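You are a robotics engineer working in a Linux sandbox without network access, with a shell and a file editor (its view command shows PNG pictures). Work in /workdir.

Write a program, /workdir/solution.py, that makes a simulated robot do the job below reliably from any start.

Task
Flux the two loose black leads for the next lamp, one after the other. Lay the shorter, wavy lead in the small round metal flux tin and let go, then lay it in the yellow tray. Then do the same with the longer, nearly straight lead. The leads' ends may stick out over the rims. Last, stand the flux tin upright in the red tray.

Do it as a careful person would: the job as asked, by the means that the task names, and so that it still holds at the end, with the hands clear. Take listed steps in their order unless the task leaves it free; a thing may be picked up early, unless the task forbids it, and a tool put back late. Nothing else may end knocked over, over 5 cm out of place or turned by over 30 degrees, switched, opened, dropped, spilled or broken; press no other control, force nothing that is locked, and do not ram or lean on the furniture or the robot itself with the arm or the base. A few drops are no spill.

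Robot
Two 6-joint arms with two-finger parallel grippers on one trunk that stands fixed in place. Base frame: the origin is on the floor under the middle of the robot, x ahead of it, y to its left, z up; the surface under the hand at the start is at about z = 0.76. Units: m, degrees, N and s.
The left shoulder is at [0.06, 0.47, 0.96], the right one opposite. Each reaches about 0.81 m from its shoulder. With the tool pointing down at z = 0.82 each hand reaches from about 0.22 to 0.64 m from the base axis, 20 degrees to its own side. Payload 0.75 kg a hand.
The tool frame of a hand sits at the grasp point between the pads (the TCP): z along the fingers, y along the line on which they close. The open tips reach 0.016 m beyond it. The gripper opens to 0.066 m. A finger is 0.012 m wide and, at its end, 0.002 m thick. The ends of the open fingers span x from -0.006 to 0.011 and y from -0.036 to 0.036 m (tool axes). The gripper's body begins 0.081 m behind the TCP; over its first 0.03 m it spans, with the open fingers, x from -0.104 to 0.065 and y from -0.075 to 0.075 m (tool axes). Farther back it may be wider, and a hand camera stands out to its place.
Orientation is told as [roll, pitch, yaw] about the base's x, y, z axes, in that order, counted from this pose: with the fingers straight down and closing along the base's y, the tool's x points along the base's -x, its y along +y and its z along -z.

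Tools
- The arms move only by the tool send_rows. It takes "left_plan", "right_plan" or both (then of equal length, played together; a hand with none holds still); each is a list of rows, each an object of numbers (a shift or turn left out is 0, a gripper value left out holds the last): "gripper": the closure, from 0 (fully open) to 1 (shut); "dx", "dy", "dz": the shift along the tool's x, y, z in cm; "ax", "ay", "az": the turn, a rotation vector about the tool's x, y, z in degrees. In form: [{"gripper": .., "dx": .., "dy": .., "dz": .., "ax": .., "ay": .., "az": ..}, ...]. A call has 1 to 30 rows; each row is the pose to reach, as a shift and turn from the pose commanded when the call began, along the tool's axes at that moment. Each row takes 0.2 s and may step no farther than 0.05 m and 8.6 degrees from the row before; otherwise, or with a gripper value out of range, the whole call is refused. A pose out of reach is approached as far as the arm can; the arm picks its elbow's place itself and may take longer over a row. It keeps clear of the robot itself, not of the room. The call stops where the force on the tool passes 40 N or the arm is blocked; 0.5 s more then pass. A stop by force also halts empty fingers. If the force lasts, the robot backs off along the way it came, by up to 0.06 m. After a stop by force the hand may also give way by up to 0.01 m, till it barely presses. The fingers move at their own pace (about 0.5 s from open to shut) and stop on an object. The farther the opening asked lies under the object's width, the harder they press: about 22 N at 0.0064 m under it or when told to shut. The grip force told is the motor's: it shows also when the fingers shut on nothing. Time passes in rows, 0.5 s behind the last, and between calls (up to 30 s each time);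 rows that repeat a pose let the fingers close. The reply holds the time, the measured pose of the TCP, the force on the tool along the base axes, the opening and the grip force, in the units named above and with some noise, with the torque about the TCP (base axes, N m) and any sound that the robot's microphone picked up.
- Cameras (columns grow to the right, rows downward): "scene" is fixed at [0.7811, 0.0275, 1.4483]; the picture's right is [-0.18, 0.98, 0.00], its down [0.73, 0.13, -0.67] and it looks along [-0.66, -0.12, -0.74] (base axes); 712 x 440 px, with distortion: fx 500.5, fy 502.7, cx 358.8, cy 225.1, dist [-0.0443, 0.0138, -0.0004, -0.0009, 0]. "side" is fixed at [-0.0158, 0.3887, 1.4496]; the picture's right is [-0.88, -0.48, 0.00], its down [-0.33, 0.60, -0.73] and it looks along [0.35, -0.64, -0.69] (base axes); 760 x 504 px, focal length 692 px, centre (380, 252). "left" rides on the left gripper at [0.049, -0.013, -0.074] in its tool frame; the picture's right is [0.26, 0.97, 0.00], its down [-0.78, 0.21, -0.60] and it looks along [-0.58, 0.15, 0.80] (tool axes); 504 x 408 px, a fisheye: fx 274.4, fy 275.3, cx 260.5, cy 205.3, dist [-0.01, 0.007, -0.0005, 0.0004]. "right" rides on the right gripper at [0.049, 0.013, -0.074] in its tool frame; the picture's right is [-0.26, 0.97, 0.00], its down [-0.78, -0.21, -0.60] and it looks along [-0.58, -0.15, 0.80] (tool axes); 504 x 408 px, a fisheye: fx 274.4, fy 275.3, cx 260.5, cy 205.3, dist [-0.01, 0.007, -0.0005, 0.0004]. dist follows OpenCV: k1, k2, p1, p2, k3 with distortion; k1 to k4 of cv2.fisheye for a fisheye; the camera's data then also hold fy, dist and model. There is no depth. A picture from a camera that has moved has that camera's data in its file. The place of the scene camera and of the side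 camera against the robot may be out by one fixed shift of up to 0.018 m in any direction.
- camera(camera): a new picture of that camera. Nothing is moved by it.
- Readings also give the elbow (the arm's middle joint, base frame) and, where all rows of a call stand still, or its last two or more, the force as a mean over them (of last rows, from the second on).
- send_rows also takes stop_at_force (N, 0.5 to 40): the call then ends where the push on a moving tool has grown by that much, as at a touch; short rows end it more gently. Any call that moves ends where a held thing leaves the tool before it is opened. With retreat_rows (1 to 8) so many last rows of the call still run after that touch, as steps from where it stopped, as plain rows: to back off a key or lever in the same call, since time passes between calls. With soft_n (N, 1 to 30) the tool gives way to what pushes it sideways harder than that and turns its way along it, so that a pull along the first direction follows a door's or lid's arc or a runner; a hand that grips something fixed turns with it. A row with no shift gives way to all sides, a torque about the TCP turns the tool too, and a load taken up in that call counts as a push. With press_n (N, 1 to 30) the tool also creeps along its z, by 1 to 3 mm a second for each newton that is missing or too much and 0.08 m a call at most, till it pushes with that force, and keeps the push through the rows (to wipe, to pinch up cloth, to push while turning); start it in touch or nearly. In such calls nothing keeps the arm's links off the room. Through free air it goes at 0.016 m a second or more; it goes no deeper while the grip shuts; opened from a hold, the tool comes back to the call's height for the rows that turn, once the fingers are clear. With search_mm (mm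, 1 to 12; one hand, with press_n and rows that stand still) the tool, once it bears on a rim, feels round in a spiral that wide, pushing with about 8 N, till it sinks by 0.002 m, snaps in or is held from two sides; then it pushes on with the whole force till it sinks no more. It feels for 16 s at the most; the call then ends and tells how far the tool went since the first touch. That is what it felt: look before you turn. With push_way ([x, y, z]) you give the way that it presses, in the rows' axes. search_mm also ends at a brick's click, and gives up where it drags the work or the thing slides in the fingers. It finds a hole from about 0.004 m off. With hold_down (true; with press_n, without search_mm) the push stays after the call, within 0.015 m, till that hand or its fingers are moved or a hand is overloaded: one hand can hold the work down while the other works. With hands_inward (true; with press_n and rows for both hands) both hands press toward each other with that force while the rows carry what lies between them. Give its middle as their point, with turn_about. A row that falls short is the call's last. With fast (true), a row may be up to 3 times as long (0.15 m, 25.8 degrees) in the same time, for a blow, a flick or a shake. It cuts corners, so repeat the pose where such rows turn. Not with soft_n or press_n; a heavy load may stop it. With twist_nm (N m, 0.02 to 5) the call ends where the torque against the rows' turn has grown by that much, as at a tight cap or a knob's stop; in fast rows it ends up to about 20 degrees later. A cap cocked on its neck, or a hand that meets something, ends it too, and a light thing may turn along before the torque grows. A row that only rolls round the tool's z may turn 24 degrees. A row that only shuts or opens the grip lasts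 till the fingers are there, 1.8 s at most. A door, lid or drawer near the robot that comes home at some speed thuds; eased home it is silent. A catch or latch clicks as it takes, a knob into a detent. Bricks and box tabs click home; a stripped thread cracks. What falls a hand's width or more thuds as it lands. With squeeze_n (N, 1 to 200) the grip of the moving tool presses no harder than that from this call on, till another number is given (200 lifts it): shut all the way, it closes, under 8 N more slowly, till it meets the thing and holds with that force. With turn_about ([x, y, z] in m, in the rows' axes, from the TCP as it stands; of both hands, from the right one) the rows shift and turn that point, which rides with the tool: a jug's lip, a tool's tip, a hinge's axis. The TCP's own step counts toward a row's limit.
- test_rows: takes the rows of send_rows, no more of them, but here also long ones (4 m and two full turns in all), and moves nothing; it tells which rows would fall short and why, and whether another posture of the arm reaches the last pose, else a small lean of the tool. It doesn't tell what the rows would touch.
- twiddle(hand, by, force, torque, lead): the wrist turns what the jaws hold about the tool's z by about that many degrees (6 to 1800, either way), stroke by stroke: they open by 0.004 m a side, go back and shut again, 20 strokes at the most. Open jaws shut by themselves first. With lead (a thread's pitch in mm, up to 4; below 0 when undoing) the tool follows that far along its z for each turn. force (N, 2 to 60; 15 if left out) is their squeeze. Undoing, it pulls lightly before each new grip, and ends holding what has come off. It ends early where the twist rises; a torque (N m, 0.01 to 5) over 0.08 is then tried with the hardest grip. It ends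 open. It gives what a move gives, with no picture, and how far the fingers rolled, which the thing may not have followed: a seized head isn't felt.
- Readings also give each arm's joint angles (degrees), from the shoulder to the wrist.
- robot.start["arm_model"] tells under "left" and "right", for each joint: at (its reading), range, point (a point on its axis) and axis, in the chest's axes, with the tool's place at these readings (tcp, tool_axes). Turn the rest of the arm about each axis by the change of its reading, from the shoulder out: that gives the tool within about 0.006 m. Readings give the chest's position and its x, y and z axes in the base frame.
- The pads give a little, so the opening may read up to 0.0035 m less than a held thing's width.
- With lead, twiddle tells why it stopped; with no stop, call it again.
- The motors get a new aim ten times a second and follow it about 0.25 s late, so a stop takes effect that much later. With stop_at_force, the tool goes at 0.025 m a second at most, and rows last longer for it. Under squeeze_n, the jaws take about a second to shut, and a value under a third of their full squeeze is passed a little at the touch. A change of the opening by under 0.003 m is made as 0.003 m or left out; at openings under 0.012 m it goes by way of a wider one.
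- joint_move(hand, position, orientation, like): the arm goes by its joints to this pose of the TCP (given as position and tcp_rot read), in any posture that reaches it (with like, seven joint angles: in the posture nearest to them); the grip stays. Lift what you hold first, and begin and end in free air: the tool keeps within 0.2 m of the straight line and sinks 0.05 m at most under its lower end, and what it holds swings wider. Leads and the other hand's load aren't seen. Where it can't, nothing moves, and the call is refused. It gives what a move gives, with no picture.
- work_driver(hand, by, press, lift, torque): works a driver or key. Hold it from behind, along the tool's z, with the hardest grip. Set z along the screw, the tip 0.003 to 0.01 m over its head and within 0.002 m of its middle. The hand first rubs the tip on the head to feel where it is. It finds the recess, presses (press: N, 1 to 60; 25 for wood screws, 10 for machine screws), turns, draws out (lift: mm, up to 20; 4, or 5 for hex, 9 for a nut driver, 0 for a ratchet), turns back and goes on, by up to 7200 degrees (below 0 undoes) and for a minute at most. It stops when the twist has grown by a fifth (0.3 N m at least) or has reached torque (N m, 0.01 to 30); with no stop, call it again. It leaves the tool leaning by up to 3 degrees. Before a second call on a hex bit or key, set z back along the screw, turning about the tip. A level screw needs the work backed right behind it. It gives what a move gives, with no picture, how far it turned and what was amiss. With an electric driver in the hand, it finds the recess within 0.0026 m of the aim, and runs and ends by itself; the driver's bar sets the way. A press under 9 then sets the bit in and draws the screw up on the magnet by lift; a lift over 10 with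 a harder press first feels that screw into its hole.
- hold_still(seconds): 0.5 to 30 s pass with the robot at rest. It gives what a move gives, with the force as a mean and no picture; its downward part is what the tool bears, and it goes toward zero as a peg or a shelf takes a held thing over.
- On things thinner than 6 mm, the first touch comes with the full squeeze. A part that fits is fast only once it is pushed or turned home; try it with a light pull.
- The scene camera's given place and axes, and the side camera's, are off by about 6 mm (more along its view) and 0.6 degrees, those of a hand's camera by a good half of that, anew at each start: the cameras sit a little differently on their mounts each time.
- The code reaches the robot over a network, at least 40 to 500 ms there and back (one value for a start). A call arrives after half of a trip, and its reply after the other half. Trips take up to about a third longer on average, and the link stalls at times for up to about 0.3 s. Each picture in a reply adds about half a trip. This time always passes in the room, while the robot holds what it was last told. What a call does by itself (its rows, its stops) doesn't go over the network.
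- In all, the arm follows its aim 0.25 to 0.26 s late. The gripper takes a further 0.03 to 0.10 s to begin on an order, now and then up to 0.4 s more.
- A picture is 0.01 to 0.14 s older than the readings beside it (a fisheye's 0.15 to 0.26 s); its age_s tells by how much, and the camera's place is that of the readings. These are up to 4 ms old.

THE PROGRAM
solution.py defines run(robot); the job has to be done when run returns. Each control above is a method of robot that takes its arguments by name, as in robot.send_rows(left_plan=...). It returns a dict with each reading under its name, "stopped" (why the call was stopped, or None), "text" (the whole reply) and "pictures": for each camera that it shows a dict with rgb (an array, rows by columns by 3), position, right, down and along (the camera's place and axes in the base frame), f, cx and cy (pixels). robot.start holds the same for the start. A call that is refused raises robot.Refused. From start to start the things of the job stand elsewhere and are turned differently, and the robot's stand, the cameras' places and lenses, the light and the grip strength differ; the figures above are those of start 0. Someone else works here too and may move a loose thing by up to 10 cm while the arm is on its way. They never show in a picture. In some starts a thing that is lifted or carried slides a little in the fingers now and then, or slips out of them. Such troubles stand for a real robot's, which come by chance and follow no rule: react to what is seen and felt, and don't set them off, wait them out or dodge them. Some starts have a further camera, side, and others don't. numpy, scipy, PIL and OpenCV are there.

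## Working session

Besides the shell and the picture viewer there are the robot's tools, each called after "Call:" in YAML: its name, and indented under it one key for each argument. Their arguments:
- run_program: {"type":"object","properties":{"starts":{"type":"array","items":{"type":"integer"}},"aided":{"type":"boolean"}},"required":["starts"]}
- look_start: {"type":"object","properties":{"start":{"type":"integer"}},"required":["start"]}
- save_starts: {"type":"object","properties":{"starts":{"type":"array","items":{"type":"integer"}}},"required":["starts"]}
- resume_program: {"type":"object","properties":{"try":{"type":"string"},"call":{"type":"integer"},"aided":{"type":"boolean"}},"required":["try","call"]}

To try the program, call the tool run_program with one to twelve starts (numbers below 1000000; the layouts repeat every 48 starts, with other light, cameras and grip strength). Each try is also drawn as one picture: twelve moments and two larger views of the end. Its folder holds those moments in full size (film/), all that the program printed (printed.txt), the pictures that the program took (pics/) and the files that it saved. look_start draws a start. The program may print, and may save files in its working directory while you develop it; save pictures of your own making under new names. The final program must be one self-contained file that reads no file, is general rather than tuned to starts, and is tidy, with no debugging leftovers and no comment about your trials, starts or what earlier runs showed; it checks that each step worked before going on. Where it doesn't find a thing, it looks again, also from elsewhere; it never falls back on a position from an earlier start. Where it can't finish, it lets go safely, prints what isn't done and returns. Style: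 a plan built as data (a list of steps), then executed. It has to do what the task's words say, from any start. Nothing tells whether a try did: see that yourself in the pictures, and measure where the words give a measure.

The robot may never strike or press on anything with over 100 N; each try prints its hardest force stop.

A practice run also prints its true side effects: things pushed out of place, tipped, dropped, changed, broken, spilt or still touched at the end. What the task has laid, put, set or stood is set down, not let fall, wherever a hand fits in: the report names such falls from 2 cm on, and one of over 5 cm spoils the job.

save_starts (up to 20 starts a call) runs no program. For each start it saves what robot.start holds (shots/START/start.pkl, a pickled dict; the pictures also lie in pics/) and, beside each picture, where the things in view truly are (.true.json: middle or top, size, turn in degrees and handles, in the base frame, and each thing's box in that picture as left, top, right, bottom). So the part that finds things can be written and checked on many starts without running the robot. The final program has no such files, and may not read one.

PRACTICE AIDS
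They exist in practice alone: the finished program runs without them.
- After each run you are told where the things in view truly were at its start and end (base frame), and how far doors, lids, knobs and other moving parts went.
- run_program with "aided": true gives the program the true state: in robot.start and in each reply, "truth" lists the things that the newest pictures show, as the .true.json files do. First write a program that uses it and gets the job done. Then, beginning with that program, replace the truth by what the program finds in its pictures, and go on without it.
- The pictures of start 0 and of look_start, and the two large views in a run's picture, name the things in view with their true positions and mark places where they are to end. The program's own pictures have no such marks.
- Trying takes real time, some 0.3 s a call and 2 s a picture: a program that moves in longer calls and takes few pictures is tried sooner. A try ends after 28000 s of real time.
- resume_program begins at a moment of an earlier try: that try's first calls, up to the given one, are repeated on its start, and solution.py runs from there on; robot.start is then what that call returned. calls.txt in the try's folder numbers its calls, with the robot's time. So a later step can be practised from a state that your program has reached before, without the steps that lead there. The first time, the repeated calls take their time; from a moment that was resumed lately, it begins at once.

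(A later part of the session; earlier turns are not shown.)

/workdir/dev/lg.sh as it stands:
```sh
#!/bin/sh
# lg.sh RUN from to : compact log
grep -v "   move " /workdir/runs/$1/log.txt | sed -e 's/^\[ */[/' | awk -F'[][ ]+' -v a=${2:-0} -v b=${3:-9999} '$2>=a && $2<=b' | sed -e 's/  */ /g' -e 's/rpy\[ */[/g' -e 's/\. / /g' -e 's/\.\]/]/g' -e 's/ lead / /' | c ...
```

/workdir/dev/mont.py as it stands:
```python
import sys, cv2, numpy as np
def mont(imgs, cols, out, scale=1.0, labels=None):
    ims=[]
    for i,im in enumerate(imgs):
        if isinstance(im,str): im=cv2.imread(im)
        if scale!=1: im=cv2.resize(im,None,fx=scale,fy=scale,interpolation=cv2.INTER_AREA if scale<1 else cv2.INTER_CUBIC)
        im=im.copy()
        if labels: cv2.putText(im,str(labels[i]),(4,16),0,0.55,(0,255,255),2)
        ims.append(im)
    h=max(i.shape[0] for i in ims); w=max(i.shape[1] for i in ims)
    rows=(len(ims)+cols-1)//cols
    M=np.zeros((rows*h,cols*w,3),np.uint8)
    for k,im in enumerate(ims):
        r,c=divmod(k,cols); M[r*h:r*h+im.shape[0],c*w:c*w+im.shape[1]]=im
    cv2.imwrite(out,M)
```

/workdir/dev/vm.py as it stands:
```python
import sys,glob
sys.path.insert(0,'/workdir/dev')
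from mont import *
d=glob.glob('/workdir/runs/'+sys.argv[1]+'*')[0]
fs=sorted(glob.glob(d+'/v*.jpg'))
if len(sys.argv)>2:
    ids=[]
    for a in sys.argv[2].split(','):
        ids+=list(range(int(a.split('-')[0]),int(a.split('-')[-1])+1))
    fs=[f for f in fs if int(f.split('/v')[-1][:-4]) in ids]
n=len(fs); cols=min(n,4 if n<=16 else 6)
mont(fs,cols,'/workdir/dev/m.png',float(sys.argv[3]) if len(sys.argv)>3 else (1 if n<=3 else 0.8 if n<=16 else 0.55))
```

Call:
run_program:
  starts: [3,10,4,5,6,25,32,21]
  aided: true

```text
start 3: the program ran to its end; ended at 259 s after 158 calls; force stops 0; side effects: none; picture: runs/011_start3/film.png
truly, at the start (base frame, m): threaded housing wire middle [0.292, -0.057, 0.764], turned 144.0 degrees; flux tin middle [0.402, -0.116, 0.771], turned 105.0 degrees; yellow parts tray middle [0.446, 0.054, 0.774], turned 172.0 degrees; connector lead middle [0.455, -0.305, 0.762], turned -127.0 degrees; red scrap tray middle [0.51, -0.13, 0.774], turned -90.0 degrees; board offcut middle [0.331, 0.163, 0.761], turned -124.0 degrees; board offcut middle [0.322, 0.181, 0.761], turned -96.0 degrees; board offcut middle [0.299, 0.199, 0.761], turned 173.0 degrees; insulation scrap middle [0.342, 0.212, 0.761], turned -122.0 degrees; long-nose pliers middle [0.524, 0.177, 0.766], turned -90.0 degrees; long-nose pliers handle middle [0.49, 0.185, 0.766], turned to 0.0 degrees (shut 14.0, open 0.0); wire stripper handle middle [0.347, 0.261, 0.765], turned to -0.0 degrees (shut 38.0, open 0.0); wire stripper middle [0.412, 0.262, 0.764], turned -88.0 degrees; bag of black screws middle [0.474, 0.235, 0.773]; board offcut middle [0.323, 0.277, 0.761], turned -176.0 degrees; tester switch middle [0.592, -0.31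, 0.786], turned to -11.0 degrees (shut -11.0, open 11.0)
truly, at the end (base frame, m): threaded housing wire middle [0.435, 0.043, 0.769], turned 142.0 degrees; flux tin middle [0.51, -0.139, 0.775], turned 108.0 degrees; yellow parts tray middle [0.438, 0.046, 0.774], turned 174.0 degrees; connector lead middle [0.421, 0.066, 0.786], turned -24.0 degrees; red scrap tray middle [0.512, -0.129, 0.774], turned -90.0 degrees; led strip middle [0.312, 0.389, 0.764], turned -88.0 degrees; led strip middle [0.302, 0.39, 0.763], turned 94.0 degrees; led strip middle [0.328, 0.402, 0.766], turned -90.0 degrees; soldering iron middle [0.476, 0.5, 0.861], turned 52.0 degrees; led strip middle [0.293, 0.42, 0.761], turned -90.0 degrees; led strip middle [0.337, 0.433, 0.766], turned -90.0 degrees; led strip middle [0.328, 0.428, 0.762], turned -91.0 degrees; led strip middle [0.368, 0.419, 0.765], turned 106.0 degrees; board offcut middle [0.323, 0.277, 0.761], turned -176.0 degrees; led strip middle [0.353, 0.428, 0.763], turned 89.0 degrees; wire stripper handle middle [0.347, 0.261, 0.765], turned to -0.0 degrees (shut 38.0, open 0.0)
truly, parts that move: long-nose pliers handle turns from 14 (shut) to 0 (open) degrees: 0 at the start, 0 to 0 on the way, 0 at the end; wire stripper handle turns from 38 (shut) to 0 (open) degrees: -0 at the start, -0 to -0 on the way, -0 at the end; tester switch turns from -11 (shut) to 11 (open) degrees: -11 at the start, -11 to -11 on the way, -11 at the end; fan switch turns from -11 (shut) to 11 (open) degrees: -11 at the start, -11 to -11 on the way, -11 at the end; fan rotor turns from 0 (shut) to 360 (open) degrees: 0.1 at the start, 0.1 to 0.1 on the way, 0.1 at the end; solder reel turns from 0 (shut) to 360 (open) degrees: -0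 at the start, -0 to -0 on the way, -0 at the end; tester clamp arm turns from 0 (shut) to 105 (open) degrees: 105 at the start, 105 to 105 on the way, 105 at the end
All done.
calls 158 pics 30 t 258.9 real 265

start 10: the program ran to its end; ended at 831 s after 372 calls; force stops 0; side effects: pigtail on the floor; pigtail is still touched; pigtail was dropped, not set down; picture: runs/011_start10/film.png
truly, at the start (base frame, m): threaded housing wire middle [0.245, 0.045, 0.764], turned -95.0 degrees; flux tin middle [0.385, -0.015, 0.771], turned -175.0 degrees; yellow parts tray middle [0.461, 0.091, 0.774], turned -6.0 degrees; connector lead middle [0.402, -0.155, 0.762], turned 127.0 degrees; red scrap tray middle [0.51, -0.08, 0.774], turned -90.0 degrees; board offcut middle [0.331, 0.213, 0.761], turned -124.0 degrees; board offcut middle [0.322, 0.231, 0.761], turned -96.0 degrees; board offcut middle [0.299, 0.249, 0.761], turned 173.0 degrees; insulation scrap middle [0.342, 0.262, 0.761], turned -122.0 degrees; insulation scrap middle [0.302, 0.277, 0.761], turned -144.0 degrees; wire stripper handle middle [0.347, 0.311, 0.765], turned to -0.0 degrees (shut 38.0, open 0.0); insulation scrap middle [0.295, 0.32, 0.761], turned -178.0 degrees; board offcut middle [0.323, 0.327, 0.761], turned -176.0 degrees; wire stripper middle [0.412, 0.312, 0.764], turned -88.0 degrees; insulation scrap middle [0.316, 0.333, 0.761], turned -170.0 degrees; long-nose pliers handle middle [0.49, 0.235, 0.766], turned to 0.0 degrees (shut 14.0, open 0.0)
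truly, at the end (base frame, m): threaded housing wire middle [0.172, 0.044, 0.087], turned 154.0 degrees; flux tin middle [0.385, -0.015, 0.771], turned -175.0 degrees; yellow parts tray middle [0.461, 0.091, 0.774], turned -6.0 degrees; connector lead middle [0.402, -0.155, 0.762], turned 127.0 degrees; red scrap tray middle [0.51, -0.08, 0.774], turned -90.0 degrees; board offcut middle [0.323, 0.327, 0.761], turned -176.0 degrees; wire stripper handle middle [0.347, 0.311, 0.765], turned to -0.0 degrees (shut 38.0, open 0.0); led strip middle [0.311, 0.439, 0.764], turned -88.0 degrees; led strip middle [0.302, 0.44, 0.763], turned 94.0 degrees; led strip middle [0.328, 0.452, 0.766], turned -90.0 degrees; insulation scrap middle [0.342, 0.262, 0.761], turned -122.0 degrees; board offcut middle [0.299, 0.249, 0.761], turned 173.0 degrees; led strip middle [0.293, 0.47, 0.761], turned -90.0 degrees; led strip middle [0.328, 0.478, 0.762], turned -91.0 degrees; led strip middle [0.337, 0.483, 0.766], turned -90.0 degrees; led strip middle [0.368, 0.469, 0.765], turned 106.0 degrees
truly, parts that move: wire stripper handle turns from 38 (shut) to 0 (open) degrees: -0 at the start, -0 to -0 on the way, -0 at the end; long-nose pliers handle turns from 14 (shut) to 0 (open) degrees: 0 at the start, 0 to 0 on the way, 0 at the end; fan switch turns from -11 (shut) to 11 (open) degrees: -11 at the start, -11 to -11 on the way, -11 at the end; fan rotor turns from 0 (shut) to 360 (open) degrees: 0.1 at the start, 0.1 to 0.1 on the way, 0.1 at the end; tester switch turns from -11 (shut) to 11 (open) degrees: -11 at the start, -11 to -11 on the way, -11 at the end; solder reel turns from 0 (shut) to 360 (open) degrees: -0 at the start, -0 to -0 on the way, -0 at the end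; tester clamp arm turns from 0 (shut) to 105 (open) degrees: 105 at the start, 105 to 105 on the way, 105 at the end
Taking the wavy lead into the flux tin: the wavy lead isn't in the fingers.
Taking the wavy lead into the flux tin: the wavy lead is nowhere to be seen.
Taking the wavy lead into the flux tin: the wavy lead is nowhere to be seen.
Taking the wavy lead into the flux tin: the wavy lead is nowhere to be seen.
Taking the wavy lead into the flux tin: the wavy lead is nowhere to be seen.
Taking the wavy lead into the flux tin: the wavy lead is nowhere to be seen.
Taking the wavy lead into the flux tin: the wavy lead is nowhere to be seen.
Taking the wavy lead into the flux tin: the wavy lead is nowhere to be seen.
Taking the wavy lead into the flux tin: the wavy lead is nowhere to be seen.
Not done: the wavy lead into the flux tin; the wavy lead into the yellow tray; the straight lead into the flux tin; the straight lead into the yellow tray; the flux tin into the red tray.
calls 372 pics 176 t 831.3 real 862

start 4: the program ran to its end; ended at 308 s after 170 calls; force stops 0; side effects: none; picture: runs/011_start4/film.png
truly, at the start (base frame, m): threaded housing wire middle [0.258, 0.001, 0.765], turned 129.0 degrees; flux tin middle [0.343, -0.047, 0.771], turned 166.0 degrees; yellow parts tray middle [0.43, 0.079, 0.774], turned 171.0 degrees; connector lead middle [0.265, -0.233, 0.762], turned 128.0 degrees; red scrap tray middle [0.46, -0.08, 0.774], turned -90.0 degrees; board offcut middle [0.281, 0.213, 0.761], turned -124.0 degrees; board offcut middle [0.272, 0.231, 0.761], turned -96.0 degrees; tester switch middle [0.542, -0.26, 0.786], turned to -11.0 degrees (shut -11.0, open 11.0); long-nose pliers middle [0.474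, 0.227, 0.766], turned -90.0 degrees; long-nose pliers handle middle [0.44, 0.235, 0.766], turned to 0.0 degrees (shut 14.0, open 0.0); board offcut middle [0.249, 0.249, 0.761], turned 173.0 degrees; bag of black screws middle [0.424, 0.285, 0.773]; wire stripper middle [0.362, 0.312, 0.764], turned -88.0 degrees; wire stripper handle middle [0.297, 0.311, 0.765], turned to -0.0 degrees (shut 38.0, open 0.0); tester clamp arm middle [0.674, -0.2, 0.876], turned to 105.0 degrees (shut 0.0, open 105.0); board offcut middle [0.273, 0.327, 0.761], turned -176.0 degrees
truly, at the end (base frame, m): threaded housing wire middle [0.429, 0.068, 0.77], turned 146.0 degrees; flux tin middle [0.459, -0.08, 0.775], turned 138.0 degrees; yellow parts tray middle [0.43, 0.079, 0.774], turned 171.0 degrees; connector lead middle [0.403, 0.1, 0.782], turned 152.0 degrees; red scrap tray middle [0.46, -0.08, 0.774], turned -90.0 degrees; wire stripper handle middle [0.297, 0.311, 0.765], turned to -0.0 degrees (shut 38.0, open 0.0); board offcut middle [0.273, 0.327, 0.761], turned -176.0 degrees; wire stripper middle [0.362, 0.312, 0.764], turned -88.0 degrees; led strip middle [0.261, 0.439, 0.764], turned -88.0 degrees; led strip middle [0.252, 0.44, 0.763], turned 94.0 degrees; board offcut middle [0.249, 0.249, 0.761], turned 173.0 degrees; bag of black screws middle [0.424, 0.285, 0.773]; board offcut middle [0.272, 0.231, 0.761], turned -96.0 degrees; fan rotor middle [0.5, -0.46, 0.844], turned to 0.1 degrees (shut 0.0, open 360.0); board offcut middle [0.281, 0.213, 0.761], turned -124.0 degrees; fan switch middle [0.454, -0.42, 0.776], turned to -11.0 degrees (shut -11.0, open 11.0)
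truly, parts that move: tester switch turns from -11 (shut) to 11 (open) degrees: -11 at the start, -11 to -11 on the way, -11 at the end; long-nose pliers handle turns from 14 (shut) to 0 (open) degrees: 0 at the start, 0 to 0 on the way, 0 at the end; wire stripper handle turns from 38 (shut) to 0 (open) degrees: -0 at the start, -0 to -0 on the way, -0 at the end; tester clamp arm turns from 0 (shut) to 105 (open) degrees: 105 at the start, 105 to 105 on the way, 105 at the end; solder reel turns from 0 (shut) to 360 (open) degrees: -0 at the start, -0 to -0 on the way, -0 at the end; fan rotor turns from 0 (shut) to 360 (open) degrees: 0.1 at the start, 0.1 to 0.1 on the way, 0.1 at the end; fan switch turns from -11 (shut) to 11 (open) degrees: -11 at the start, -11 to -11 on the way, -11 at the end
All done.
calls 170 pics 34 t 308.0 real 303

start 5: the program ran to its end; ended at 302 s after 173 calls; force stops 0; side effects: none; picture: runs/011_start5/film.png
truly, at the start (base frame, m): threaded housing wire middle [0.257, 0.105, 0.765], turned -110.0 degrees; flux tin middle [0.294, -0.057, 0.771], turned -112.0 degrees; yellow parts tray middle [0.409, 0.075, 0.774], turned -7.0 degrees; connector lead middle [0.369, -0.208, 0.762], turned 39.0 degrees; red scrap tray middle [0.46, -0.08, 0.774], turned -90.0 degrees; long-nose pliers middle [0.474, 0.227, 0.766], turned -90.0 degrees; long-nose pliers handle middle [0.44, 0.235, 0.766], turned to 0.0 degrees (shut 14.0, open 0.0); bag of black screws middle [0.424, 0.285, 0.773]; board offcut middle [0.281, 0.213, 0.761], turned -124.0 degrees; wire stripper middle [0.362, 0.312, 0.764], turned -88.0 degrees; board offcut middle [0.272, 0.231, 0.761], turned -96.0 degrees; insulation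 scrap middle [0.292, 0.262, 0.761], turned -122.0 degrees; bag of nylon washers middle [0.469, 0.326, 0.777]; board offcut middle [0.249, 0.249, 0.761], turned 173.0 degrees; wire stripper handle middle [0.297, 0.311, 0.765], turned to -0.0 degrees (shut 38.0, open 0.0); insulation scrap middle [0.252, 0.277, 0.761], turned -144.0 degrees
truly, at the end (base frame, m): threaded housing wire middle [0.412, 0.088, 0.769], turned -35.0 degrees; flux tin middle [0.486, -0.072, 0.775], turned -176.0 degrees; yellow parts tray middle [0.412, 0.086, 0.774], turned -7.0 degrees; connector lead middle [0.41, 0.091, 0.788], turned 103.0 degrees; red scrap tray middle [0.487, -0.078, 0.774], turned -107.0 degrees; wire stripper handle middle [0.297, 0.311, 0.765], turned to -0.0 degrees (shut 38.0, open 0.0); board offcut middle [0.273, 0.327, 0.761], turned -176.0 degrees; led strip middle [0.262, 0.439, 0.764], turned -88.0 degrees; led strip middle [0.278, 0.452, 0.766], turned -90.0 degrees; wire stripper middle [0.362, 0.312, 0.764], turned -88.0 degrees; led strip middle [0.252, 0.44, 0.763], turned 94.0 degrees; insulation scrap middle [0.292, 0.262, 0.761], turned -122.0 degrees; led strip middle [0.319, 0.469, 0.765], turned 106.0 degrees; led strip middle [0.303, 0.478, 0.763], turned 89.0 degrees; led strip middle [0.287, 0.483, 0.766], turned -90.0 degrees; board offcut middle [0.249, 0.249, 0.761], turned 173.0 degrees
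truly, parts that move: long-nose pliers handle turns from 14 (shut) to 0 (open) degrees: 0 at the start, 0 to 0 on the way, 0 at the end; wire stripper handle turns from 38 (shut) to 0 (open) degrees: -0 at the start, -0 to -0 on the way, -0 at the end; fan rotor turns from 0 (shut) to 360 (open) degrees: 0.1 at the start, 0.1 to 0.1 on the way, 0.1 at the end; fan switch turns from -11 (shut) to 11 (open) degrees: -11 at the start, -11 to -11 on the way, -11 at the end; tester switch turns from -11 (shut) to 11 (open) degrees: -11 at the start, -11 to -11 on the way, -11 at the end; solder reel turns from 0 (shut) to 360 (open) degrees: -0 at the start, -0 to -0 on the way, -0 at the end; tester clamp arm turns from 0 (shut) to 105 (open) degrees: 105 at the start, 105 to 105 on the way, 105 at the end
All done.
calls 173 pics 35 t 302.2 real 312

start 6: the program ran to its end; ended at 607 s after 370 calls; force stops 0; side effects: none; picture: runs/011_start6/film.png
truly, at the start (base frame, m): threaded housing wire middle [0.275, -0.007, 0.765], turned -97.0 degrees; flux tin middle [0.349, -0.129, 0.771], turned -84.0 degrees; yellow parts tray middle [0.427, 0.042, 0.774], turned 98.0 degrees; connector lead middle [0.27, -0.242, 0.762], turned -122.0 degrees; red scrap tray middle [0.452, -0.165, 0.774], turned -87.0 degrees; board offcut middle [0.281, 0.163, 0.761], turned -124.0 degrees; long-nose pliers middle [0.474, 0.177, 0.766], turned -90.0 degrees; board offcut middle [0.272, 0.181, 0.761], turned -96.0 degrees; long-nose pliers handle middle [0.44, 0.185, 0.766], turned to 0.0 degrees (shut 14.0, open 0.0); insulation scrap middle [0.292, 0.212, 0.761], turned -122.0 degrees; board offcut middle [0.249, 0.199, 0.761], turned 173.0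 degrees; bag of black screws middle [0.424, 0.235, 0.773]; wire stripper middle [0.362, 0.262, 0.764], turned -88.0 degrees; wire stripper handle middle [0.297, 0.261, 0.765], turned to -0.0 degrees (shut 38.0, open 0.0); fan rotor middle [0.5, -0.51, 0.844], turned to 0.1 degrees (shut 0.0, open 360.0); board offcut middle [0.273, 0.277, 0.761], turned -176.0 degrees
truly, at the end (base frame, m): threaded housing wire middle [0.423, 0.041, 0.769], turned 132.0 degrees; flux tin middle [0.456, -0.173, 0.775], turned -99.0 degrees; yellow parts tray middle [0.427, 0.042, 0.774], turned 98.0 degrees; connector lead middle [0.41, 0.063, 0.78], turned 141.0 degrees; red scrap tray middle [0.452, -0.165, 0.774], turned -87.0 degrees; led strip middle [0.278, 0.402, 0.766], turned -90.0 degrees; led strip middle [0.262, 0.389, 0.764], turned -88.0 degrees; led strip middle [0.252, 0.39, 0.763], turned 94.0 degrees; led strip middle [0.318, 0.419, 0.765], turned 106.0 degrees; board offcut middle [0.273, 0.277, 0.761], turned -176.0 degrees; wire stripper handle middle [0.297, 0.261, 0.765], turned to -0.0 degrees (shut 38.0, open 0.0); led strip middle [0.287, 0.433, 0.766], turned -90.0 degrees; led strip middle [0.303, 0.428, 0.763], turned 89.0 degrees; led strip middle [0.243, 0.42, 0.761], turned -90.0 degrees; led strip middle [0.293, 0.454, 0.761], turned 87.0 degrees; wire stripper middle [0.362, 0.262, 0.764], turned -88.0 degrees
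truly, parts that move: long-nose pliers handle turns from 14 (shut) to 0 (open) degrees: 0 at the start, 0 to 0 on the way, 0 at the end; wire stripper handle turns from 38 (shut) to 0 (open) degrees: -0 at the start, -0 to -0 on the way, -0 at the end; fan rotor turns from 0 (shut) to 360 (open) degrees: 0.1 at the start, 0.1 to 0.1 on the way, 0.1 at the end; tester switch turns from -11 (shut) to 11 (open) degrees: -11 at the start, -11 to -11 on the way, -11 at the end; solder reel turns from 0 (shut) to 360 (open) degrees: -0 at the start, -0 to -0 on the way, -0 at the end; fan switch turns from -11 (shut) to 11 (open) degrees: -11 at the start, -11 to -11 on the way, -11 at the end; tester clamp arm turns from 0 (shut) to 105 (open) degrees: 105 at the start, 105 to 105 on the way, 105 at the end
Taking the straight lead into the yellow tray: the right arm was stopped: stopped in row 2 (right hand): the held thing left the tool; the commanded pose is now the measured one.
While letting go: the straight lead isn't in the fingers.
Taking the straight lead into the yellow tray: the straight lead isn't in the fingers.
Taking the straight lead into the yellow tray: the straight lead isn't in the fingers.
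Taking the straight lead into the yellow tray: the straight lead isn't in the fingers.
Taking the straight lead into the yellow tray: the yellow tray isn't where it was.
Taking the straight lead into the yellow tray: the straight lead is nowhere to be seen.
All done.
calls 370 pics 101 t 607.3 real 629

start 25: the program ran to its end; ended at 417 s after 204 calls; force stops 0; side effects: none; picture: runs/011_start25/film.png
truly, at the start (base frame, m): threaded housing wire middle [0.316, 0.087, 0.765], turned -31.0 degrees; flux tin middle [0.292, -0.178, 0.771], turned -92.0 degrees; yellow parts tray middle [0.496, 0.047, 0.774], turned 8.0 degrees; connector lead middle [0.379, -0.272, 0.762], turned 33.0 degrees; red scrap tray middle [0.444, -0.138, 0.774], turned 35.0 degrees; board offcut middle [0.331, 0.163, 0.761], turned -124.0 degrees; board offcut middle [0.322, 0.181, 0.761], turned -96.0 degrees; board offcut middle [0.299, 0.199, 0.761], turned 173.0 degrees; long-nose pliers middle [0.524, 0.177, 0.766], turned -90.0 degrees; long-nose pliers handle middle [0.49, 0.185, 0.766], turned to 0.0 degrees (shut 14.0, open 0.0); wire stripper handle middle [0.347, 0.261, 0.765], turned to -0.0 degrees (shut 38.0, open 0.0); wire stripper middle [0.412, 0.262, 0.764], turned -88.0 degrees; bag of black screws middle [0.474, 0.235, 0.773]; board offcut middle [0.323, 0.277, 0.761], turned -176.0 degrees; bag of nylon washers middle [0.519, 0.276, 0.777]; tester switch middle [0.592, -0.31, 0.786], turned to -11.0 degrees (shut -11.0, open 11.0)
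truly, at the end (base frame, m): threaded housing wire middle [0.473, 0.042, 0.778], turned 8.0 degrees; flux tin middle [0.44, -0.124, 0.775], turned -94.0 degrees; yellow parts tray middle [0.493, 0.045, 0.774], turned 8.0 degrees; connector lead middle [0.507, 0.045, 0.788], turned -18.0 degrees; red scrap tray middle [0.445, -0.136, 0.774], turned 35.0 degrees; led strip middle [0.311, 0.389, 0.764], turned -88.0 degrees; led strip middle [0.302, 0.39, 0.763], turned 94.0 degrees; led strip middle [0.328, 0.402, 0.766], turned -90.0 degrees; insulation scrap middle [0.309, 0.312, 0.761], turned -107.0 degrees; soldering iron middle [0.476, 0.5, 0.861], turned 52.0 degrees; insulation scrap middle [0.328, 0.304, 0.761], turned -70.0 degrees; led strip middle [0.293, 0.42, 0.761], turned -90.0 degrees; insulation scrap middle [0.324, 0.297, 0.761], turned -92.0 degrees; led strip middle [0.337, 0.433, 0.766], turned -90.0 degrees; led strip middle [0.328, 0.428, 0.762], turned -91.0 degrees; insulation scrap middle [0.316, 0.283, 0.761], turned -170.0 degrees
truly, parts that move: long-nose pliers handle turns from 14 (shut) to 0 (open) degrees: 0 at the start, 0 to 0 on the way, 0 at the end; wire stripper handle turns from 38 (shut) to 0 (open) degrees: -0 at the start, -0 to -0 on the way, -0 at the end; tester switch turns from -11 (shut) to 11 (open) degrees: -11 at the start, -11 to -11 on the way, -11 at the end; fan switch turns from -11 (shut) to 11 (open) degrees: -11 at the start, -11 to -11 on the way, -11 at the end; fan rotor turns from 0 (shut) to 360 (open) degrees: 0.1 at the start, 0.1 to 0.1 on the way, 0.1 at the end; solder reel turns from 0 (shut) to 360 (open) degrees: -0 at the start, -0 to -0 on the way, -0 at the end
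Taking the wavy lead into the yellow tray: the wavy lead isn't where it was.
Taking the wavy lead into the yellow tray: the wavy lead isn't in the fingers.
All done.
calls 204 pics 48 t 417.1 real 369

start 32: the program ran to its end; ended at 423 s after 270 calls; force stops 0; side effects: none; picture: runs/011_start32/film.png
truly, at the start (base frame, m): threaded housing wire middle [0.255, 0.094, 0.765], turned -42.0 degrees; flux tin middle [0.328, -0.166, 0.771], turned -57.0 degrees; yellow parts tray middle [0.417, 0.082, 0.774], turned 98.0 degrees; connector lead middle [0.296, -0.26, 0.762], turned -155.0 degrees; red scrap tray middle [0.46, -0.08, 0.774], turned -90.0 degrees; fan rotor middle [0.5, -0.46, 0.844], turned to 0.1 degrees (shut 0.0, open 360.0); tester switch middle [0.542, -0.26, 0.786], turned to -11.0 degrees (shut -11.0, open 11.0); fume extractor fan middle [0.5, -0.46, 0.837], turned -90.0 degrees; fan switch middle [0.454, -0.42, 0.776], turned to -11.0 degrees (shut -11.0, open 11.0); board offcut middle [0.281, 0.213, 0.761], turned -124.0 degrees; long-nose pliers middle [0.474, 0.227, 0.766], turned -90.0 degrees; board offcut middle [0.272, 0.231, 0.761], turned -96.0 degrees; long-nose pliers handle middle [0.44, 0.235, 0.766], turned to 0.0 degrees (shut 14.0, open 0.0); board offcut middle [0.249, 0.249, 0.761], turned 173.0 degrees; bag of black screws middle [0.424, 0.285, 0.773]; wire stripper middle [0.362, 0.312, 0.764], turned -88.0 degrees
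truly, at the end (base frame, m): threaded housing wire middle [0.411, 0.071, 0.772], turned 141.0 degrees; flux tin middle [0.469, -0.076, 0.775], turned -83.0 degrees; yellow parts tray middle [0.408, 0.079, 0.774], turned 101.0 degrees; connector lead middle [0.418, 0.065, 0.791], turned 176.0 degrees; red scrap tray middle [0.472, -0.072, 0.774], turned -94.0 degrees; wire stripper handle middle [0.297, 0.311, 0.765], turned to -0.0 degrees (shut 38.0, open 0.0); board offcut middle [0.273, 0.327, 0.761], turned -176.0 degrees; insulation scrap middle [0.266, 0.333, 0.761], turned -170.0 degrees; insulation scrap middle [0.245, 0.32, 0.761], turned -178.0 degrees; soldering iron middle [0.426, 0.55, 0.861], turned 52.0 degrees; wire stripper middle [0.362, 0.312, 0.764], turned -88.0 degrees; led strip middle [0.262, 0.439, 0.764], turned -88.0 degrees; led strip middle [0.278, 0.452, 0.766], turned -90.0 degrees; led strip middle [0.252, 0.44, 0.763], turned 94.0 degrees; led strip middle [0.319, 0.469, 0.765], turned 106.0 degrees; board offcut middle [0.249, 0.249, 0.761], turned 173.0 degrees
truly, parts that move: fan rotor turns from 0 (shut) to 360 (open) degrees: 0.1 at the start, 0.1 to 0.1 on the way, 0.1 at the end; tester switch turns from -11 (shut) to 11 (open) degrees: -11 at the start, -11 to -11 on the way, -11 at the end; fan switch turns from -11 (shut) to 11 (open) degrees: -11 at the start, -11 to -11 on the way, -11 at the end; long-nose pliers handle turns from 14 (shut) to 0 (open) degrees: 0 at the start, 0 to 0 on the way, 0 at the end; wire stripper handle turns from 38 (shut) to 0 (open) degrees: -0 at the start, -0 to -0 on the way, -0 at the end; solder reel turns from 0 (shut) to 360 (open) degrees: -0 at the start, -0 to -0 on the way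, -0 at the end; tester clamp arm turns from 0 (shut) to 105 (open) degrees: 105 at the start, 105 to 105 on the way, 105 at the end
Taking the wavy lead into the flux tin: the wavy lead isn't in the fingers.
Taking the flux tin into the red tray: the right arm was stopped: stopped in row 6 (right hand): the held thing left the tool; the commanded pose is now the measured one.
While letting go: the flux tin isn't in the fingers.
Taking the flux tin into the red tray: the flux tin isn't where it was.
All done.
calls 270 pics 58 t 422.8 real 475

start 21: the program ran to its end; ended at 325 s after 212 calls; force stops 0; side effects: none; picture: runs/011_start21/film.png
truly, at the start (base frame, m): threaded housing wire middle [0.328, 0.054, 0.765], turned 79.0 degrees; flux tin middle [0.327, -0.109, 0.771], turned 6.0 degrees; yellow parts tray middle [0.446, 0.046, 0.774], turned -24.0 degrees; connector lead middle [0.303, -0.281, 0.762], turned 133.0 degrees; red scrap tray middle [0.51, -0.13, 0.774], turned -90.0 degrees; board offcut middle [0.331, 0.163, 0.761], turned -124.0 degrees; board offcut middle [0.322, 0.181, 0.761], turned -96.0 degrees; board offcut middle [0.299, 0.199, 0.761], turned 173.0 degrees; long-nose pliers middle [0.524, 0.177, 0.766], turned -90.0 degrees; long-nose pliers handle middle [0.49, 0.185, 0.766], turned to 0.0 degrees (shut 14.0, open 0.0); wire stripper handle middle [0.347, 0.261, 0.765], turned to -0.0 degrees (shut 38.0, open 0.0); wire stripper middle [0.412, 0.262, 0.764], turned -88.0 degrees; bag of black screws middle [0.474, 0.235, 0.773]; board offcut middle [0.323, 0.277, 0.761], turned -176.0 degrees; bag of nylon washers middle [0.519, 0.276, 0.777]; tester switch middle [0.592, -0.31, 0.786],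 turned to -11.0 degrees (shut -11.0, open 11.0)
truly, at the end (base frame, m): threaded housing wire middle [0.447, 0.038, 0.772], turned 126.0 degrees; flux tin middle [0.506, -0.13, 0.775], turned 43.0 degrees; yellow parts tray middle [0.446, 0.046, 0.774], turned -24.0 degrees; connector lead middle [0.461, 0.04, 0.791], turned 169.0 degrees; red scrap tray middle [0.512, -0.127, 0.774], turned -90.0 degrees; led strip middle [0.312, 0.389, 0.764], turned -88.0 degrees; led strip middle [0.302, 0.39, 0.763], turned 94.0 degrees; led strip middle [0.328, 0.402, 0.766], turned -90.0 degrees; soldering iron middle [0.476, 0.5, 0.861], turned 52.0 degrees; led strip middle [0.293, 0.42, 0.761], turned -90.0 degrees; led strip middle [0.337, 0.433, 0.766], turned -90.0 degrees; led strip middle [0.328, 0.428, 0.762], turned -91.0 degrees; led strip middle [0.368, 0.419, 0.765], turned 106.0 degrees; led strip middle [0.353, 0.428, 0.763], turned 89.0 degrees; board offcut middle [0.323, 0.277, 0.761], turned -176.0 degrees; wire stripper handle middle [0.347, 0.261, 0.765], turned to -0.0 degrees (shut 38.0, open 0.0)
truly, parts that move: long-nose pliers handle turns from 14 (shut) to 0 (open) degrees: 0 at the start, 0 to 0 on the way, 0 at the end; wire stripper handle turns from 38 (shut) to 0 (open) degrees: -0 at the start, -0 to -0 on the way, -0 at the end; tester switch turns from -11 (shut) to 11 (open) degrees: -11 at the start, -11 to -11 on the way, -11 at the end; fan switch turns from -11 (shut) to 11 (open) degrees: -11 at the start, -11 to -11 on the way, -11 at the end; fan rotor turns from 0 (shut) to 360 (open) degrees: 0.1 at the start, 0.1 to 0.1 on the way, 0.1 at the end; solder reel turns from 0 (shut) to 360 (open) degrees: -0 at the start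, -0 to -0 on the way, -0 at the end; tester clamp arm turns from 0 (shut) to 105 (open) degrees: 105 at the start, 105 to 105 on the way, 105 at the end
Taking the wavy lead into the flux tin: the wavy lead isn't in the fingers.
All done.
calls 212 pics 41 t 324.8 real 335
```

```bash
cd /workdir/dev && sh lg.sh 011_start10 0 26 200; echo; sh lg.sh 011_start21 0 50 200; echo; sh lg.sh 011_start32 0 50 200; python vm.py 011_start10 2,3,4 1
```

```text
[0 0.0] start wavy (253,51,763.0) [1 -0 -98]
[0 0.0] start straight (414,-155,762.9) [0 -2 -66]
[0 0.0] start flux tin (391,-16,783.0) [-0 0 -0]
[0 0.0] start yellow tray (467,90,788.0) [0 0 174]
[0 0.0] start red tray (520,-78,788.0) [0 0 90]
[0 0.0] STEP the wavy into the flux tin
[3 11.2] v01 examine flux tin q0.96 s1.00 (385,-12,783.0) [-0 -0 -0] d[ 0 -0 0] 0.1s TRUE [385 -15 771] yaw -175.0 tilt 0 z [0.76, 0.783]
[7 20.2] v02 examine wavy q0.90 s1.00 (252,43,762.3) [0 -2 -97] d[-1 -7 -1] 0.1s TRUE [245 45 764] yaw -95.0 tilt 0 z [0.757, 0.772]
[12 38.2] v03 examine wavy q0.85 s1.00 (242,36,762.8) [-0 1 -97] d[-10 -7 1] 0.8s TRUE [245 45 764] yaw -95.0 tilt 0 z [0.757, 0.772]
[12 38.2] take left cost 23.5 (233,36,778.9) [-7 -10 -79] open 0.022 grounded True anchor [ 1 -11 -1]
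[14 44.2] v04 follow wavy q0.79 s0.91 (241,37,762.4) [-0 1 -97] d[-0 1 -0] 0.0s TRUE [245 45 764] yaw -95.0 tilt 0 z [0.757, 0.772]
[24 57.7] sink 22 touch=True tipz=760.0 788.6/7 786.9/6 784.1/5 781.7/5 779.5/6 777.5/6 777.3/9 777.2/14 777.3/4
[25 59.6] REPLY None {'heard': 'thud'}
[25 59.6] grip 0.0 -> 0.0 push 0.7 z 777.6
[25 59.6] FAILED the wavy isn't in the fingers
[26 61.4] grip 0.014 -> 0.014 push 0.1 z 778.0

[0 0.0] start wavy (321,38,762.8) [0 -2 75]
[0 0.0] start straight (300,-283,763.0) [-180 0 120]
[0 0.0] start flux tin (325,-115,783.0) [-0 0 0]
[0 0.0] start yellow tray (437,41,788.0) [0 0 156]
[0 0.0] start red tray (504,-137,788.0) [0 0 90]
[0 0.0] STEP the wavy into the flux tin
[3 11.5] v01 examine flux tin q0.99 s1.00 (318,-104,783.1) [0 -0 0] d[ 0 -0 -0] 0.1s TRUE [ 327 -109 771] yaw 6.0 tilt 0 z [0.76, 0.783]
[7 17.3] v02 examine wavy q1.00 s1.00 (327,59,763.2) [1 -2 74] d[ 6 21 0] 0.1s TRUE [328 54 765] yaw 79.0 tilt 0 z [0.759, 0.771]
[7 17.3] take right cost 25.5 (332,68,780.5) [-17 -10 104] open 0.022 grounded True anchor [12 -7 0]
[9 24.0] v03 follow wavy q0.76 s0.53 (325,53,763.1) [1 -2 73] d[-2 -5 -0] 0.0s TRUE [328 54 765] yaw 79.0 tilt 0 z [0.759, 0.771]
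[18 33.4] sink 23 touch=True tipz=765.3 791.1/4 787.5/4 785.4/5 782.6/6 781.3/7 781.2/10 781.2/12 782.0/-1
[19 34.9] grip 0.0 -> 0.0 push 0.5 z 781.9
[19 34.9] FAILED the wavy isn't in the fingers
[20 36.5] grip 0.014 -> 0.014 push 0.0 z 781.9
[25 42.2] v04 examine wavy q1.00 s1.00 (326,59,762.8) [0 -1 72] d[ 1 7 -2] 0.1s TRUE [327 55 765] yaw 77.0 tilt 0 z [0.759, 0.771]
[25 42.2] take right cost 26.7 (334,65,778.9) [-7 -10 97] open 0.022 grounded True anchor [ 8 -8 -1]
[27 48.2] v05 follow wavy q0.76 s0.53 (324,56,762.8) [0 -1 70] d[-2 -4 -0] 0.0s TRUE [327 55 765] yaw 77.0 tilt 0 z [0.759, 0.771]
[35 56.8] sink 22 touch=True tipz=764.2 789.1/5 787.0/5 784.7/6 783.0/5 781.3/8 781.3/11 781.5/5
[36 58.4] grip 0.0 -> 0.0035 push 0.9 z 781.7
[39 62.8] v06 follow flux tin q0.94 s0.75 (323,-107,783.0) [-0 0 0] d[-0 0 0] 0.1s TRUE [ 327 -109 771] yaw 6.0 tilt 0 z [0.76, 0.783]
[39 62.8] lay cost 21.6 (329,-107,802.4) [-5 -10 84] open 0.022 thing (319,-111,786.7) [3 0 60] width 0.0035
[45 69.7] sink 7 touch=False tipz=786.2 810.1/4 808.9/5 807.5/5 805.4/5 803.6/6
[46 71.2] grip 0.022 -> 0.0215 push 2.7 z 803.1

[0 0.0] start wavy (260,104,763.0) [-0 1 -47]
[0 0.0] start straight (300,-245,762.9) [0 -2 11]
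[0 0.0] start flux tin (334,-162,783.0) [-0 -0 -0]
[0 0.0] start yellow tray (424,91,788.0) [0 0 98]
[0 0.0] start red tray (463,-80,788.0) [0 0 90]
[0 0.0] STEP the wavy into the flux tin
[3 12.0] v01 examine flux tin q0.99 s1.00 (330,-175,783.1) [0 -0 -0] d[0 0 0] 0.1s TRUE [ 328 -166 771] yaw -57.0 tilt 0 z [0.76, 0.783]
[7 20.2] v02 examine wavy q0.96 s0.72 (259,87,763.4) [0 2 -45] d[ -1 -17 0] 0.1s TRUE [255 94 765] yaw -42.0 tilt 0 z [0.759, 0.771]
[7 20.2] take right cost 26.5 (255,77,778.9) [-7 -10 161] open 0.022 grounded True anchor [ 5 -7 -2]
[9 26.2] v03 follow wavy q0.73 s0.94 (257,89,763.2) [0 2 -43] d[-2 1 -0] 0.0s TRUE [255 94 765] yaw -42.0 tilt 0 z [0.759, 0.771]
[15 32.8] sink 22 touch=True tipz=770.4 788.8/4 787.7/4 787.7/4 787.8/4 787.7/-2
[16 34.6] grip 0.0 -> 0.0 push -1.9 z 787.7
[16 34.6] FAILED the wavy isn't in the fingers
[17 36.6] grip 0.014 -> 0.0139 push -1.1 z 787.7
[22 42.7] v04 examine wavy q0.97 s1.00 (259,86,763.2) [0 1 -44] d[ 2 -6 -9] 0.2s TRUE [255 94 765] yaw -42.0 tilt 0 z [0.759, 0.771]
[22 42.7] take right cost 26.6 (256,76,778.9) [-7 -10 162] open 0.022 grounded True anchor [ 5 -7 -2]
[24 48.3] v05 follow wavy q0.72 s0.94 (257,88,763.1) [0 1 -43] d[-2 2 -0] 0.0s TRUE [255 94 765] yaw -42.0 tilt 0 z [0.759, 0.771]
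[34 59.0] sink 24 touch=True tipz=763.1 790.8/6 787.3/3 785.1/4 782.8/5 781.8/5 779.5/8 779.5/10 779.5/12 780.4/-1
[35 60.6] grip 0.0 -> 0.0033 push 0.7 z 780.5
[38 66.3] v06 follow flux tin q0.95 s0.83 (330,-169,783.1) [0 -0 -0] d[0 0 0] 0.1s TRUE [ 328 -166 771] yaw -57.0 tilt 0 z [0.76, 0.783]
[38 66.3] lay cost 21.8 (322,-171,803.1) [-5 -10 136] open 0.022 thing (329,-164,787.0) [-2 -0 -70] width 0.003
[44 73.4] sink 8 touch=False tipz=787.4 811.9/6 808.9/6 807.9/7 807.0/7 804.8/9
[45 75.0] grip 0.022 -> 0.0221 push 3.8 z 802.8
[50 80.7] v07 examine wavy q0.97 s1.00 (333,-173,788.2) [40 17 -73] d[ 3 -9 -1] 0.7s TRUE [ 330 -163 787] yaw -72.0 tilt 0 z [0.76, 0.814]
[50 80.7] result True
[50 80.7] STEP the wavy into the yellow tray
```

View /workdir/dev/m.png

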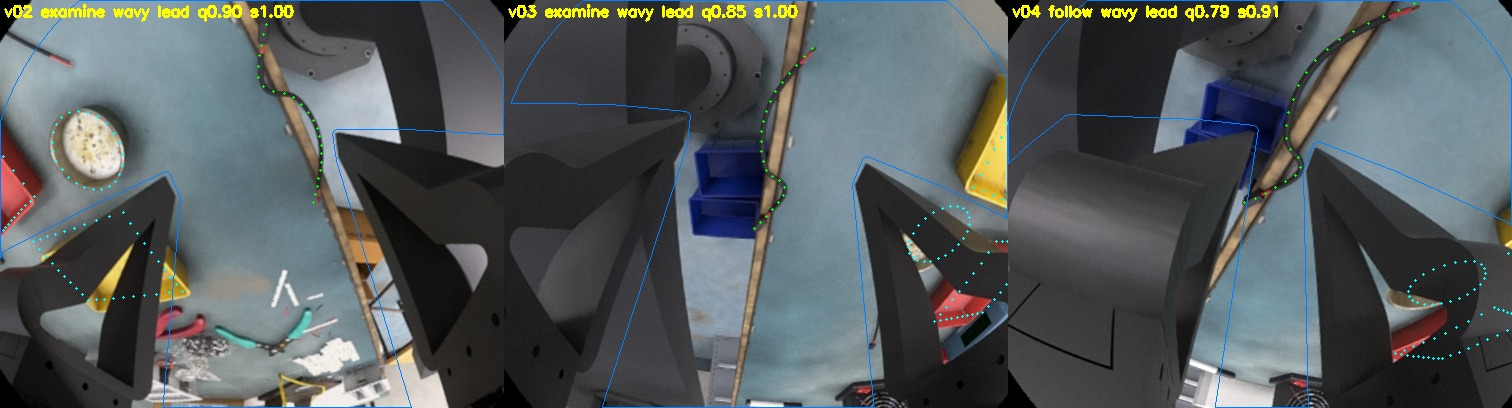

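```bash
cd /workdir && cat > dev/sinks.sh <<'EOF'
#!/bin/sh
for r in /workdir/runs/$1*; do echo $r | sed 's/.*\///'; grep -E " take | lay |sink|grip 0.0 " $r/log.txt | sed -e 's/^\[ *\([0-9]*\)[^]]*\] */\1 /' -e 's/rpy\[ */[/' -e 's/  */ /g' | awk '$2=="take"{for(i=1;i<=NF;i++) if($i=="grounded") g=substr($(i+1),1,1); t=$1" T"substr($3,1,1)" "$6" "$7$8" g"g} $2=="lay"{t=$1" L "$5} $2=="sink"{s=""; for(i=(NF-6>5?NF-6:6);i<=NF;i++) s=s" "substr($i,2); if(t~/ L / && $4=="touch=False") next; printf "\n  %s %s %s%s",t,substr($4,7,1),$5,s} $2=="grip"{printf " w=%s",$5}'; echo; done | grep -v '^$'
EOF
sh dev/sinks.sh 011
```

```text
011_start10
  12 Tl (233,36,778.9) [-7.-10. gT T tipz=760.0 84.1/5 81.7/5 79.5/6 77.5/6 77.3/9 77.2/14 77.3/4 w=0.0
011_start21
  7 Tr (332,68,780.5) [-17.-10. gT T tipz=765.3 87.5/4 85.4/5 82.6/6 81.3/7 81.2/10 81.2/12 82.0/-1 w=0.0
  25 Tr (334,65,778.9) [-7.-10. gT T tipz=764.2 89.1/5 87.0/5 84.7/6 83.0/5 81.3/8 81.3/11 81.5/5 w=0.0035
  58 Tl (323,-74,799.9) [16.-12. gF F tipz=783.3 09.6/6 06.9/5 04.1/5 04.2/4 02.5/5 00.1/6 w=0.0035
  90 Tr (298,-264,777.0) [0.0. gT T tipz=759.4 86.3/6 84.0/7 81.7/7 79.7/6 77.2/6 76.3/12 76.4/-2 w=0.0027
  119 Tr (321,-96,800.1) [0.0. gF F tipz=783.1 08.7/5 07.0/6 05.4/4 03.9/5 02.2/6 01.1/6 00.1/8 w=0.0027
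  145 Tr (338,-113,796.6) [0.0. gF F tipz=779.2 07.5/5 05.1/6 01.9/5 99.8/6 98.6/6 96.2/5 w=0.0027
  160 L (445,37,805.6) T tipz=793.7 14.6/2 12.1/4 12.7/4 09.5/4 08.8/4 09.0/4 09.0/-1
  176 Tr (327,-143,789.0) [-8.-0. gF F tipz=772.1 98.9/6 96.2/5 95.2/6 92.9/6 91.1/7 88.9/6 w=0.0023
  189 L (484,-156,791.9) T tipz=776.9 97.6/4 97.1/5 95.7/6 94.7/7 94.1/7 93.5/8 93.7/-0
011_start25
  7 Tr (316,75,779.3) [17.-10. gT T tipz=765.6 85.7/5 84.1/6 81.6/5 80.5/7 80.5/9 80.5/12 82.2/-0 w=0.0032
  53 Tr (266,-148,799.1) [0.10. gF F tipz=783.4 08.7/6 06.9/6 04.6/6 02.8/7 01.3/7 99.4/6 w=0.0
  69 Tr (264,-147,799.1) [0.10. gF F tipz=783.2 09.4/6 07.2/6 04.6/6 02.6/5 01.2/6 99.3/6 w=0.0029
  82 L (442,36,796.4) T tipz=786.8 05.2/5 03.5/6 03.3/6 02.2/7 01.9/7 00.2/8 00.2/-1
  114 Tr (378,-273,777.0) [0.0. gT T tipz=760.0 85.2/6 82.5/6 80.7/5 78.9/6 77.3/5 76.7/12 77.0/-2 w=0.0029
  141 Tr (283,-167,795.0) [0.0. gF F tipz=776.8 05.1/7 03.3/6 01.0/6 99.2/6 97.6/7 95.9/6 93.8/7 w=0.0029
  171 Tr (274,-182,788.9) [8.0. gF F tipz=772.7 97.6/6 95.6/6 93.3/7 90.8/6 89.5/6 w=0.0032
  183 L (420,-148,791.9) T tipz=779.4 00.4/5 99.0/6 97.9/6 97.3/7 96.8/8 96.0/9 96.2/-2
011_start3
  7 Tr (296,-53,777.0) [0.0. gT T tipz=758.9 83.6/5 81.0/5 78.7/5 76.8/4 75.8/7 75.8/11 75.9/-2 w=0.0036
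  38 Tr (404,-115,790.9) [0.0. gF F tipz=774.6 00.6/5 97.7/4 96.3/4 94.1/6 91.6/5 w=0.0036
  66 Tr (458,-293,777.0) [0.0. gT T tipz=760.0 84.9/5 82.6/5 80.2/5 78.2/6 77.1/8 77.0/12 77.0/-1 w=0.0026
  95 Tr (400,-135,797.6) [-0.10. gF F tipz=781.6 08.4/6 05.3/5 04.0/5 01.8/5 99.6/5 97.6/6 w=0.003
  122 Tr (376,-143,789.0) [-8.-0. gF F tipz=771.9 97.7/4 96.4/6 94.1/5 91.5/6 89.7/6 88.7/6 w=0.0033
  135 L (489,-165,791.9) T tipz=775.8 96.8/5 95.5/6 94.7/6 93.6/7 92.9/9 92.7/10 92.6/-2
011_start32
  7 Tr (255,77,778.9) [-7.-10. gT T tipz=770.4 88.8/4 87.7/4 87.7/4 87.8/4 87.7/-2 w=0.0
  22 Tr (256,76,778.9) [-7.-10. gT T tipz=763.1 85.1/4 82.8/5 81.8/5 79.5/8 79.5/10 79.5/12 80.4/-1 w=0.0033
  52 Tr (324,-173,793.1) [-7.0. gF F tipz=776.5 02.1/6 99.8/6 97.8/5 95.7/5 93.4/6 w=0.0036
  83 Tr (287,-264,777.0) [0.0. gT T tipz=759.7 84.6/6 82.7/6 80.2/6 78.4/6 76.8/9 76.7/17 76.7/3 w=0.003
  112 Tr (360,-184,800.0) [0.0. gF F tipz=783.1 11.0/6 08.3/6 06.0/6 04.0/5 01.8/6 00.1/6 w=0.003
  137 Tr (318,-193,800.0) [0.0. gF F tipz=782.8 09.9/6 07.9/6 06.1/6 03.9/6 01.9/7 99.8/6 w=0.003
  163 Tr (334,-177,796.5) [0.0. gF F tipz=780.2 06.2/5 03.9/5 01.2/6 98.9/5 97.2/6 w=0.0026
  190 Tr (315,-201,789.0) [8.-0. gF F tipz=772.1 97.9/6 95.4/6 93.4/5 91.7/5 88.9/6 w=0.003
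  219 Tr (309,-110,789.0) [8.-0. gF F tipz=772.1 99.0/6 96.4/7 94.4/6 92.4/5 90.3/6 88.9/6 w=0.0033
  234 L (443,-101,791.9) T tipz=777.0 99.1/5 96.0/5 95.2/6 94.7/7 94.1/7 93.8/10 93.8/1
011_start4
  7 Tr (269,1,777.0) [0.0. gT T tipz=761.8 85.3/4 84.0/5 82.5/4 80.3/5 79.0/4 78.7/10 78.8/-2 w=0.0025
  41 Tl (339,-48,791.0) [-7.-10. gF F tipz=774.1 01.3/5 99.5/6 94.8/4 93.8/5 91.4/5 w=0.0036
  73 Tr (266,-228,778.5) [-7.0. gT T tipz=762.1 85.7/5 84.5/6 81.8/6 80.3/7 79.0/10 78.9/15 78.9/2 w=0.0029
  108 Tl (332,-52,796.8) [-7.-10. gF F tipz=779.7 09.5/6 02.2/2 02.1/4 99.9/5 98.4/5 97.0/5 w=0.0029
  134 Tr (351,-81,789.0) [8.-0. gF F tipz=771.6 99.2/5 97.7/4 95.4/5 93.7/6 91.9/5 88.4/5 w=0.0036
  148 L (458,-114,791.9) T tipz=775.7 98.0/5 95.8/5 95.0/6 94.0/6 93.5/6 93.1/8 92.5/-3
011_start5
  12 Tl (241,93,778.9) [-7.-10. gT T tipz=764.7 89.2/6 86.1/6 84.0/5 82.8/6 81.8/10 82.0/-0 w=0.0036
  25 L (282,-64,801.8) T tipz=792.8 15.2/-5 12.9/-4 13.1/-3 11.9/-2 10.9/-3 10.4/-2 10.2/-2
  41 Tl (282,-70,792.7) [7.-10. gF F tipz=776.1 02.8/5 00.4/6 99.5/5 95.4/5 94.8/5 93.4/7 w=0.0032
  72 Tr (365,-220,777.0) [0.0. gT T tipz=760.5 85.5/5 83.4/6 81.2/6 79.2/5 77.5/7 77.3/13 77.5/-2 w=0.0029
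  104 Tl (286,-57,797.1) [0.-10. gF F tipz=780.2 07.7/5 05.9/5 04.1/6 01.6/5 99.6/5 97.6/5 w=0.0011
  134 Tr (301,-95,789.0) [8.0. gF F tipz=771.9 99.7/6 98.1/5 95.9/5 93.4/6 92.6/5 89.7/5 88.8/6 w=0.0022
  148 L (468,-104,791.9) T tipz=775.2 96.6/5 94.9/4 93.8/6 93.0/8 92.3/8 91.8/8 92.0/-1
011_start6
  7 Tr (272,-26,778.4) [7.0. gT T tipz=757.2 79.1/4 77.2/5 75.4/6 74.3/7 74.2/9 74.2/13 74.1/-0 w=0.0036
  42 Tr (351,-142,795.1) [-0.10. gF F tipz=779.3 05.8/4 04.2/6 02.8/6 99.9/5 98.3/6 95.9/6 95.4/5 w=0.0034
  74 Tr (261,-258,776.0) [-0.10. gT T tipz=760.7 86.6/7 84.0/6 82.4/7 80.3/6 78.0/6 76.6/12 76.7/-1 w=0.0029
  100 Tr (358,-146,800.4) [0.0. gF F tipz=783.3 10.1/6 08.2/6 06.0/6 04.0/6 02.6/4 00.3/6 w=0.0026
  117 Tr (360,-150,800.2) [0.0. gF F tipz=783.6 10.9/6 07.9/5 06.5/6 04.3/6 02.8/6 00.6/5 w=0.0
  133 Tr (359,-147,801.5) [0.0. gF F tipz=785.0 11.8/6 09.7/6 07.7/6 05.4/6 03.4/6 02.0/6 w=0.0
  149 Tr (359,-147,801.3) [0.0. gF F tipz=784.0 11.8/6 09.5/5 08.2/6 06.1/6 03.4/7 02.2/5 01.0/5 w=0.0
  166 Tr (343,-139,799.1) [0.0. gF F tipz=782.0 08.5/5 06.5/7 04.3/6 02.4/6 00.3/6 99.0/6 w=0.0029
  300 Tl (334,-13,777.4) [-0.-10. gT T tipz=757.8 84.6/5 80.9/5 80.3/5 77.1/4 75.3/6 75.3/9 75.2/1 w=0.0029
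  334 Tr (336,-120,788.9) [-8.0. gF F tipz=772.3 99.9/6 97.3/5 95.4/6 92.6/6 90.5/6 89.1/6 w=0.0041
  347 L (449,-150,791.9) T tipz=780.6 01.6/5 00.9/6 00.2/7 99.0/9 98.2/10 97.3/11 97.5/-1
```

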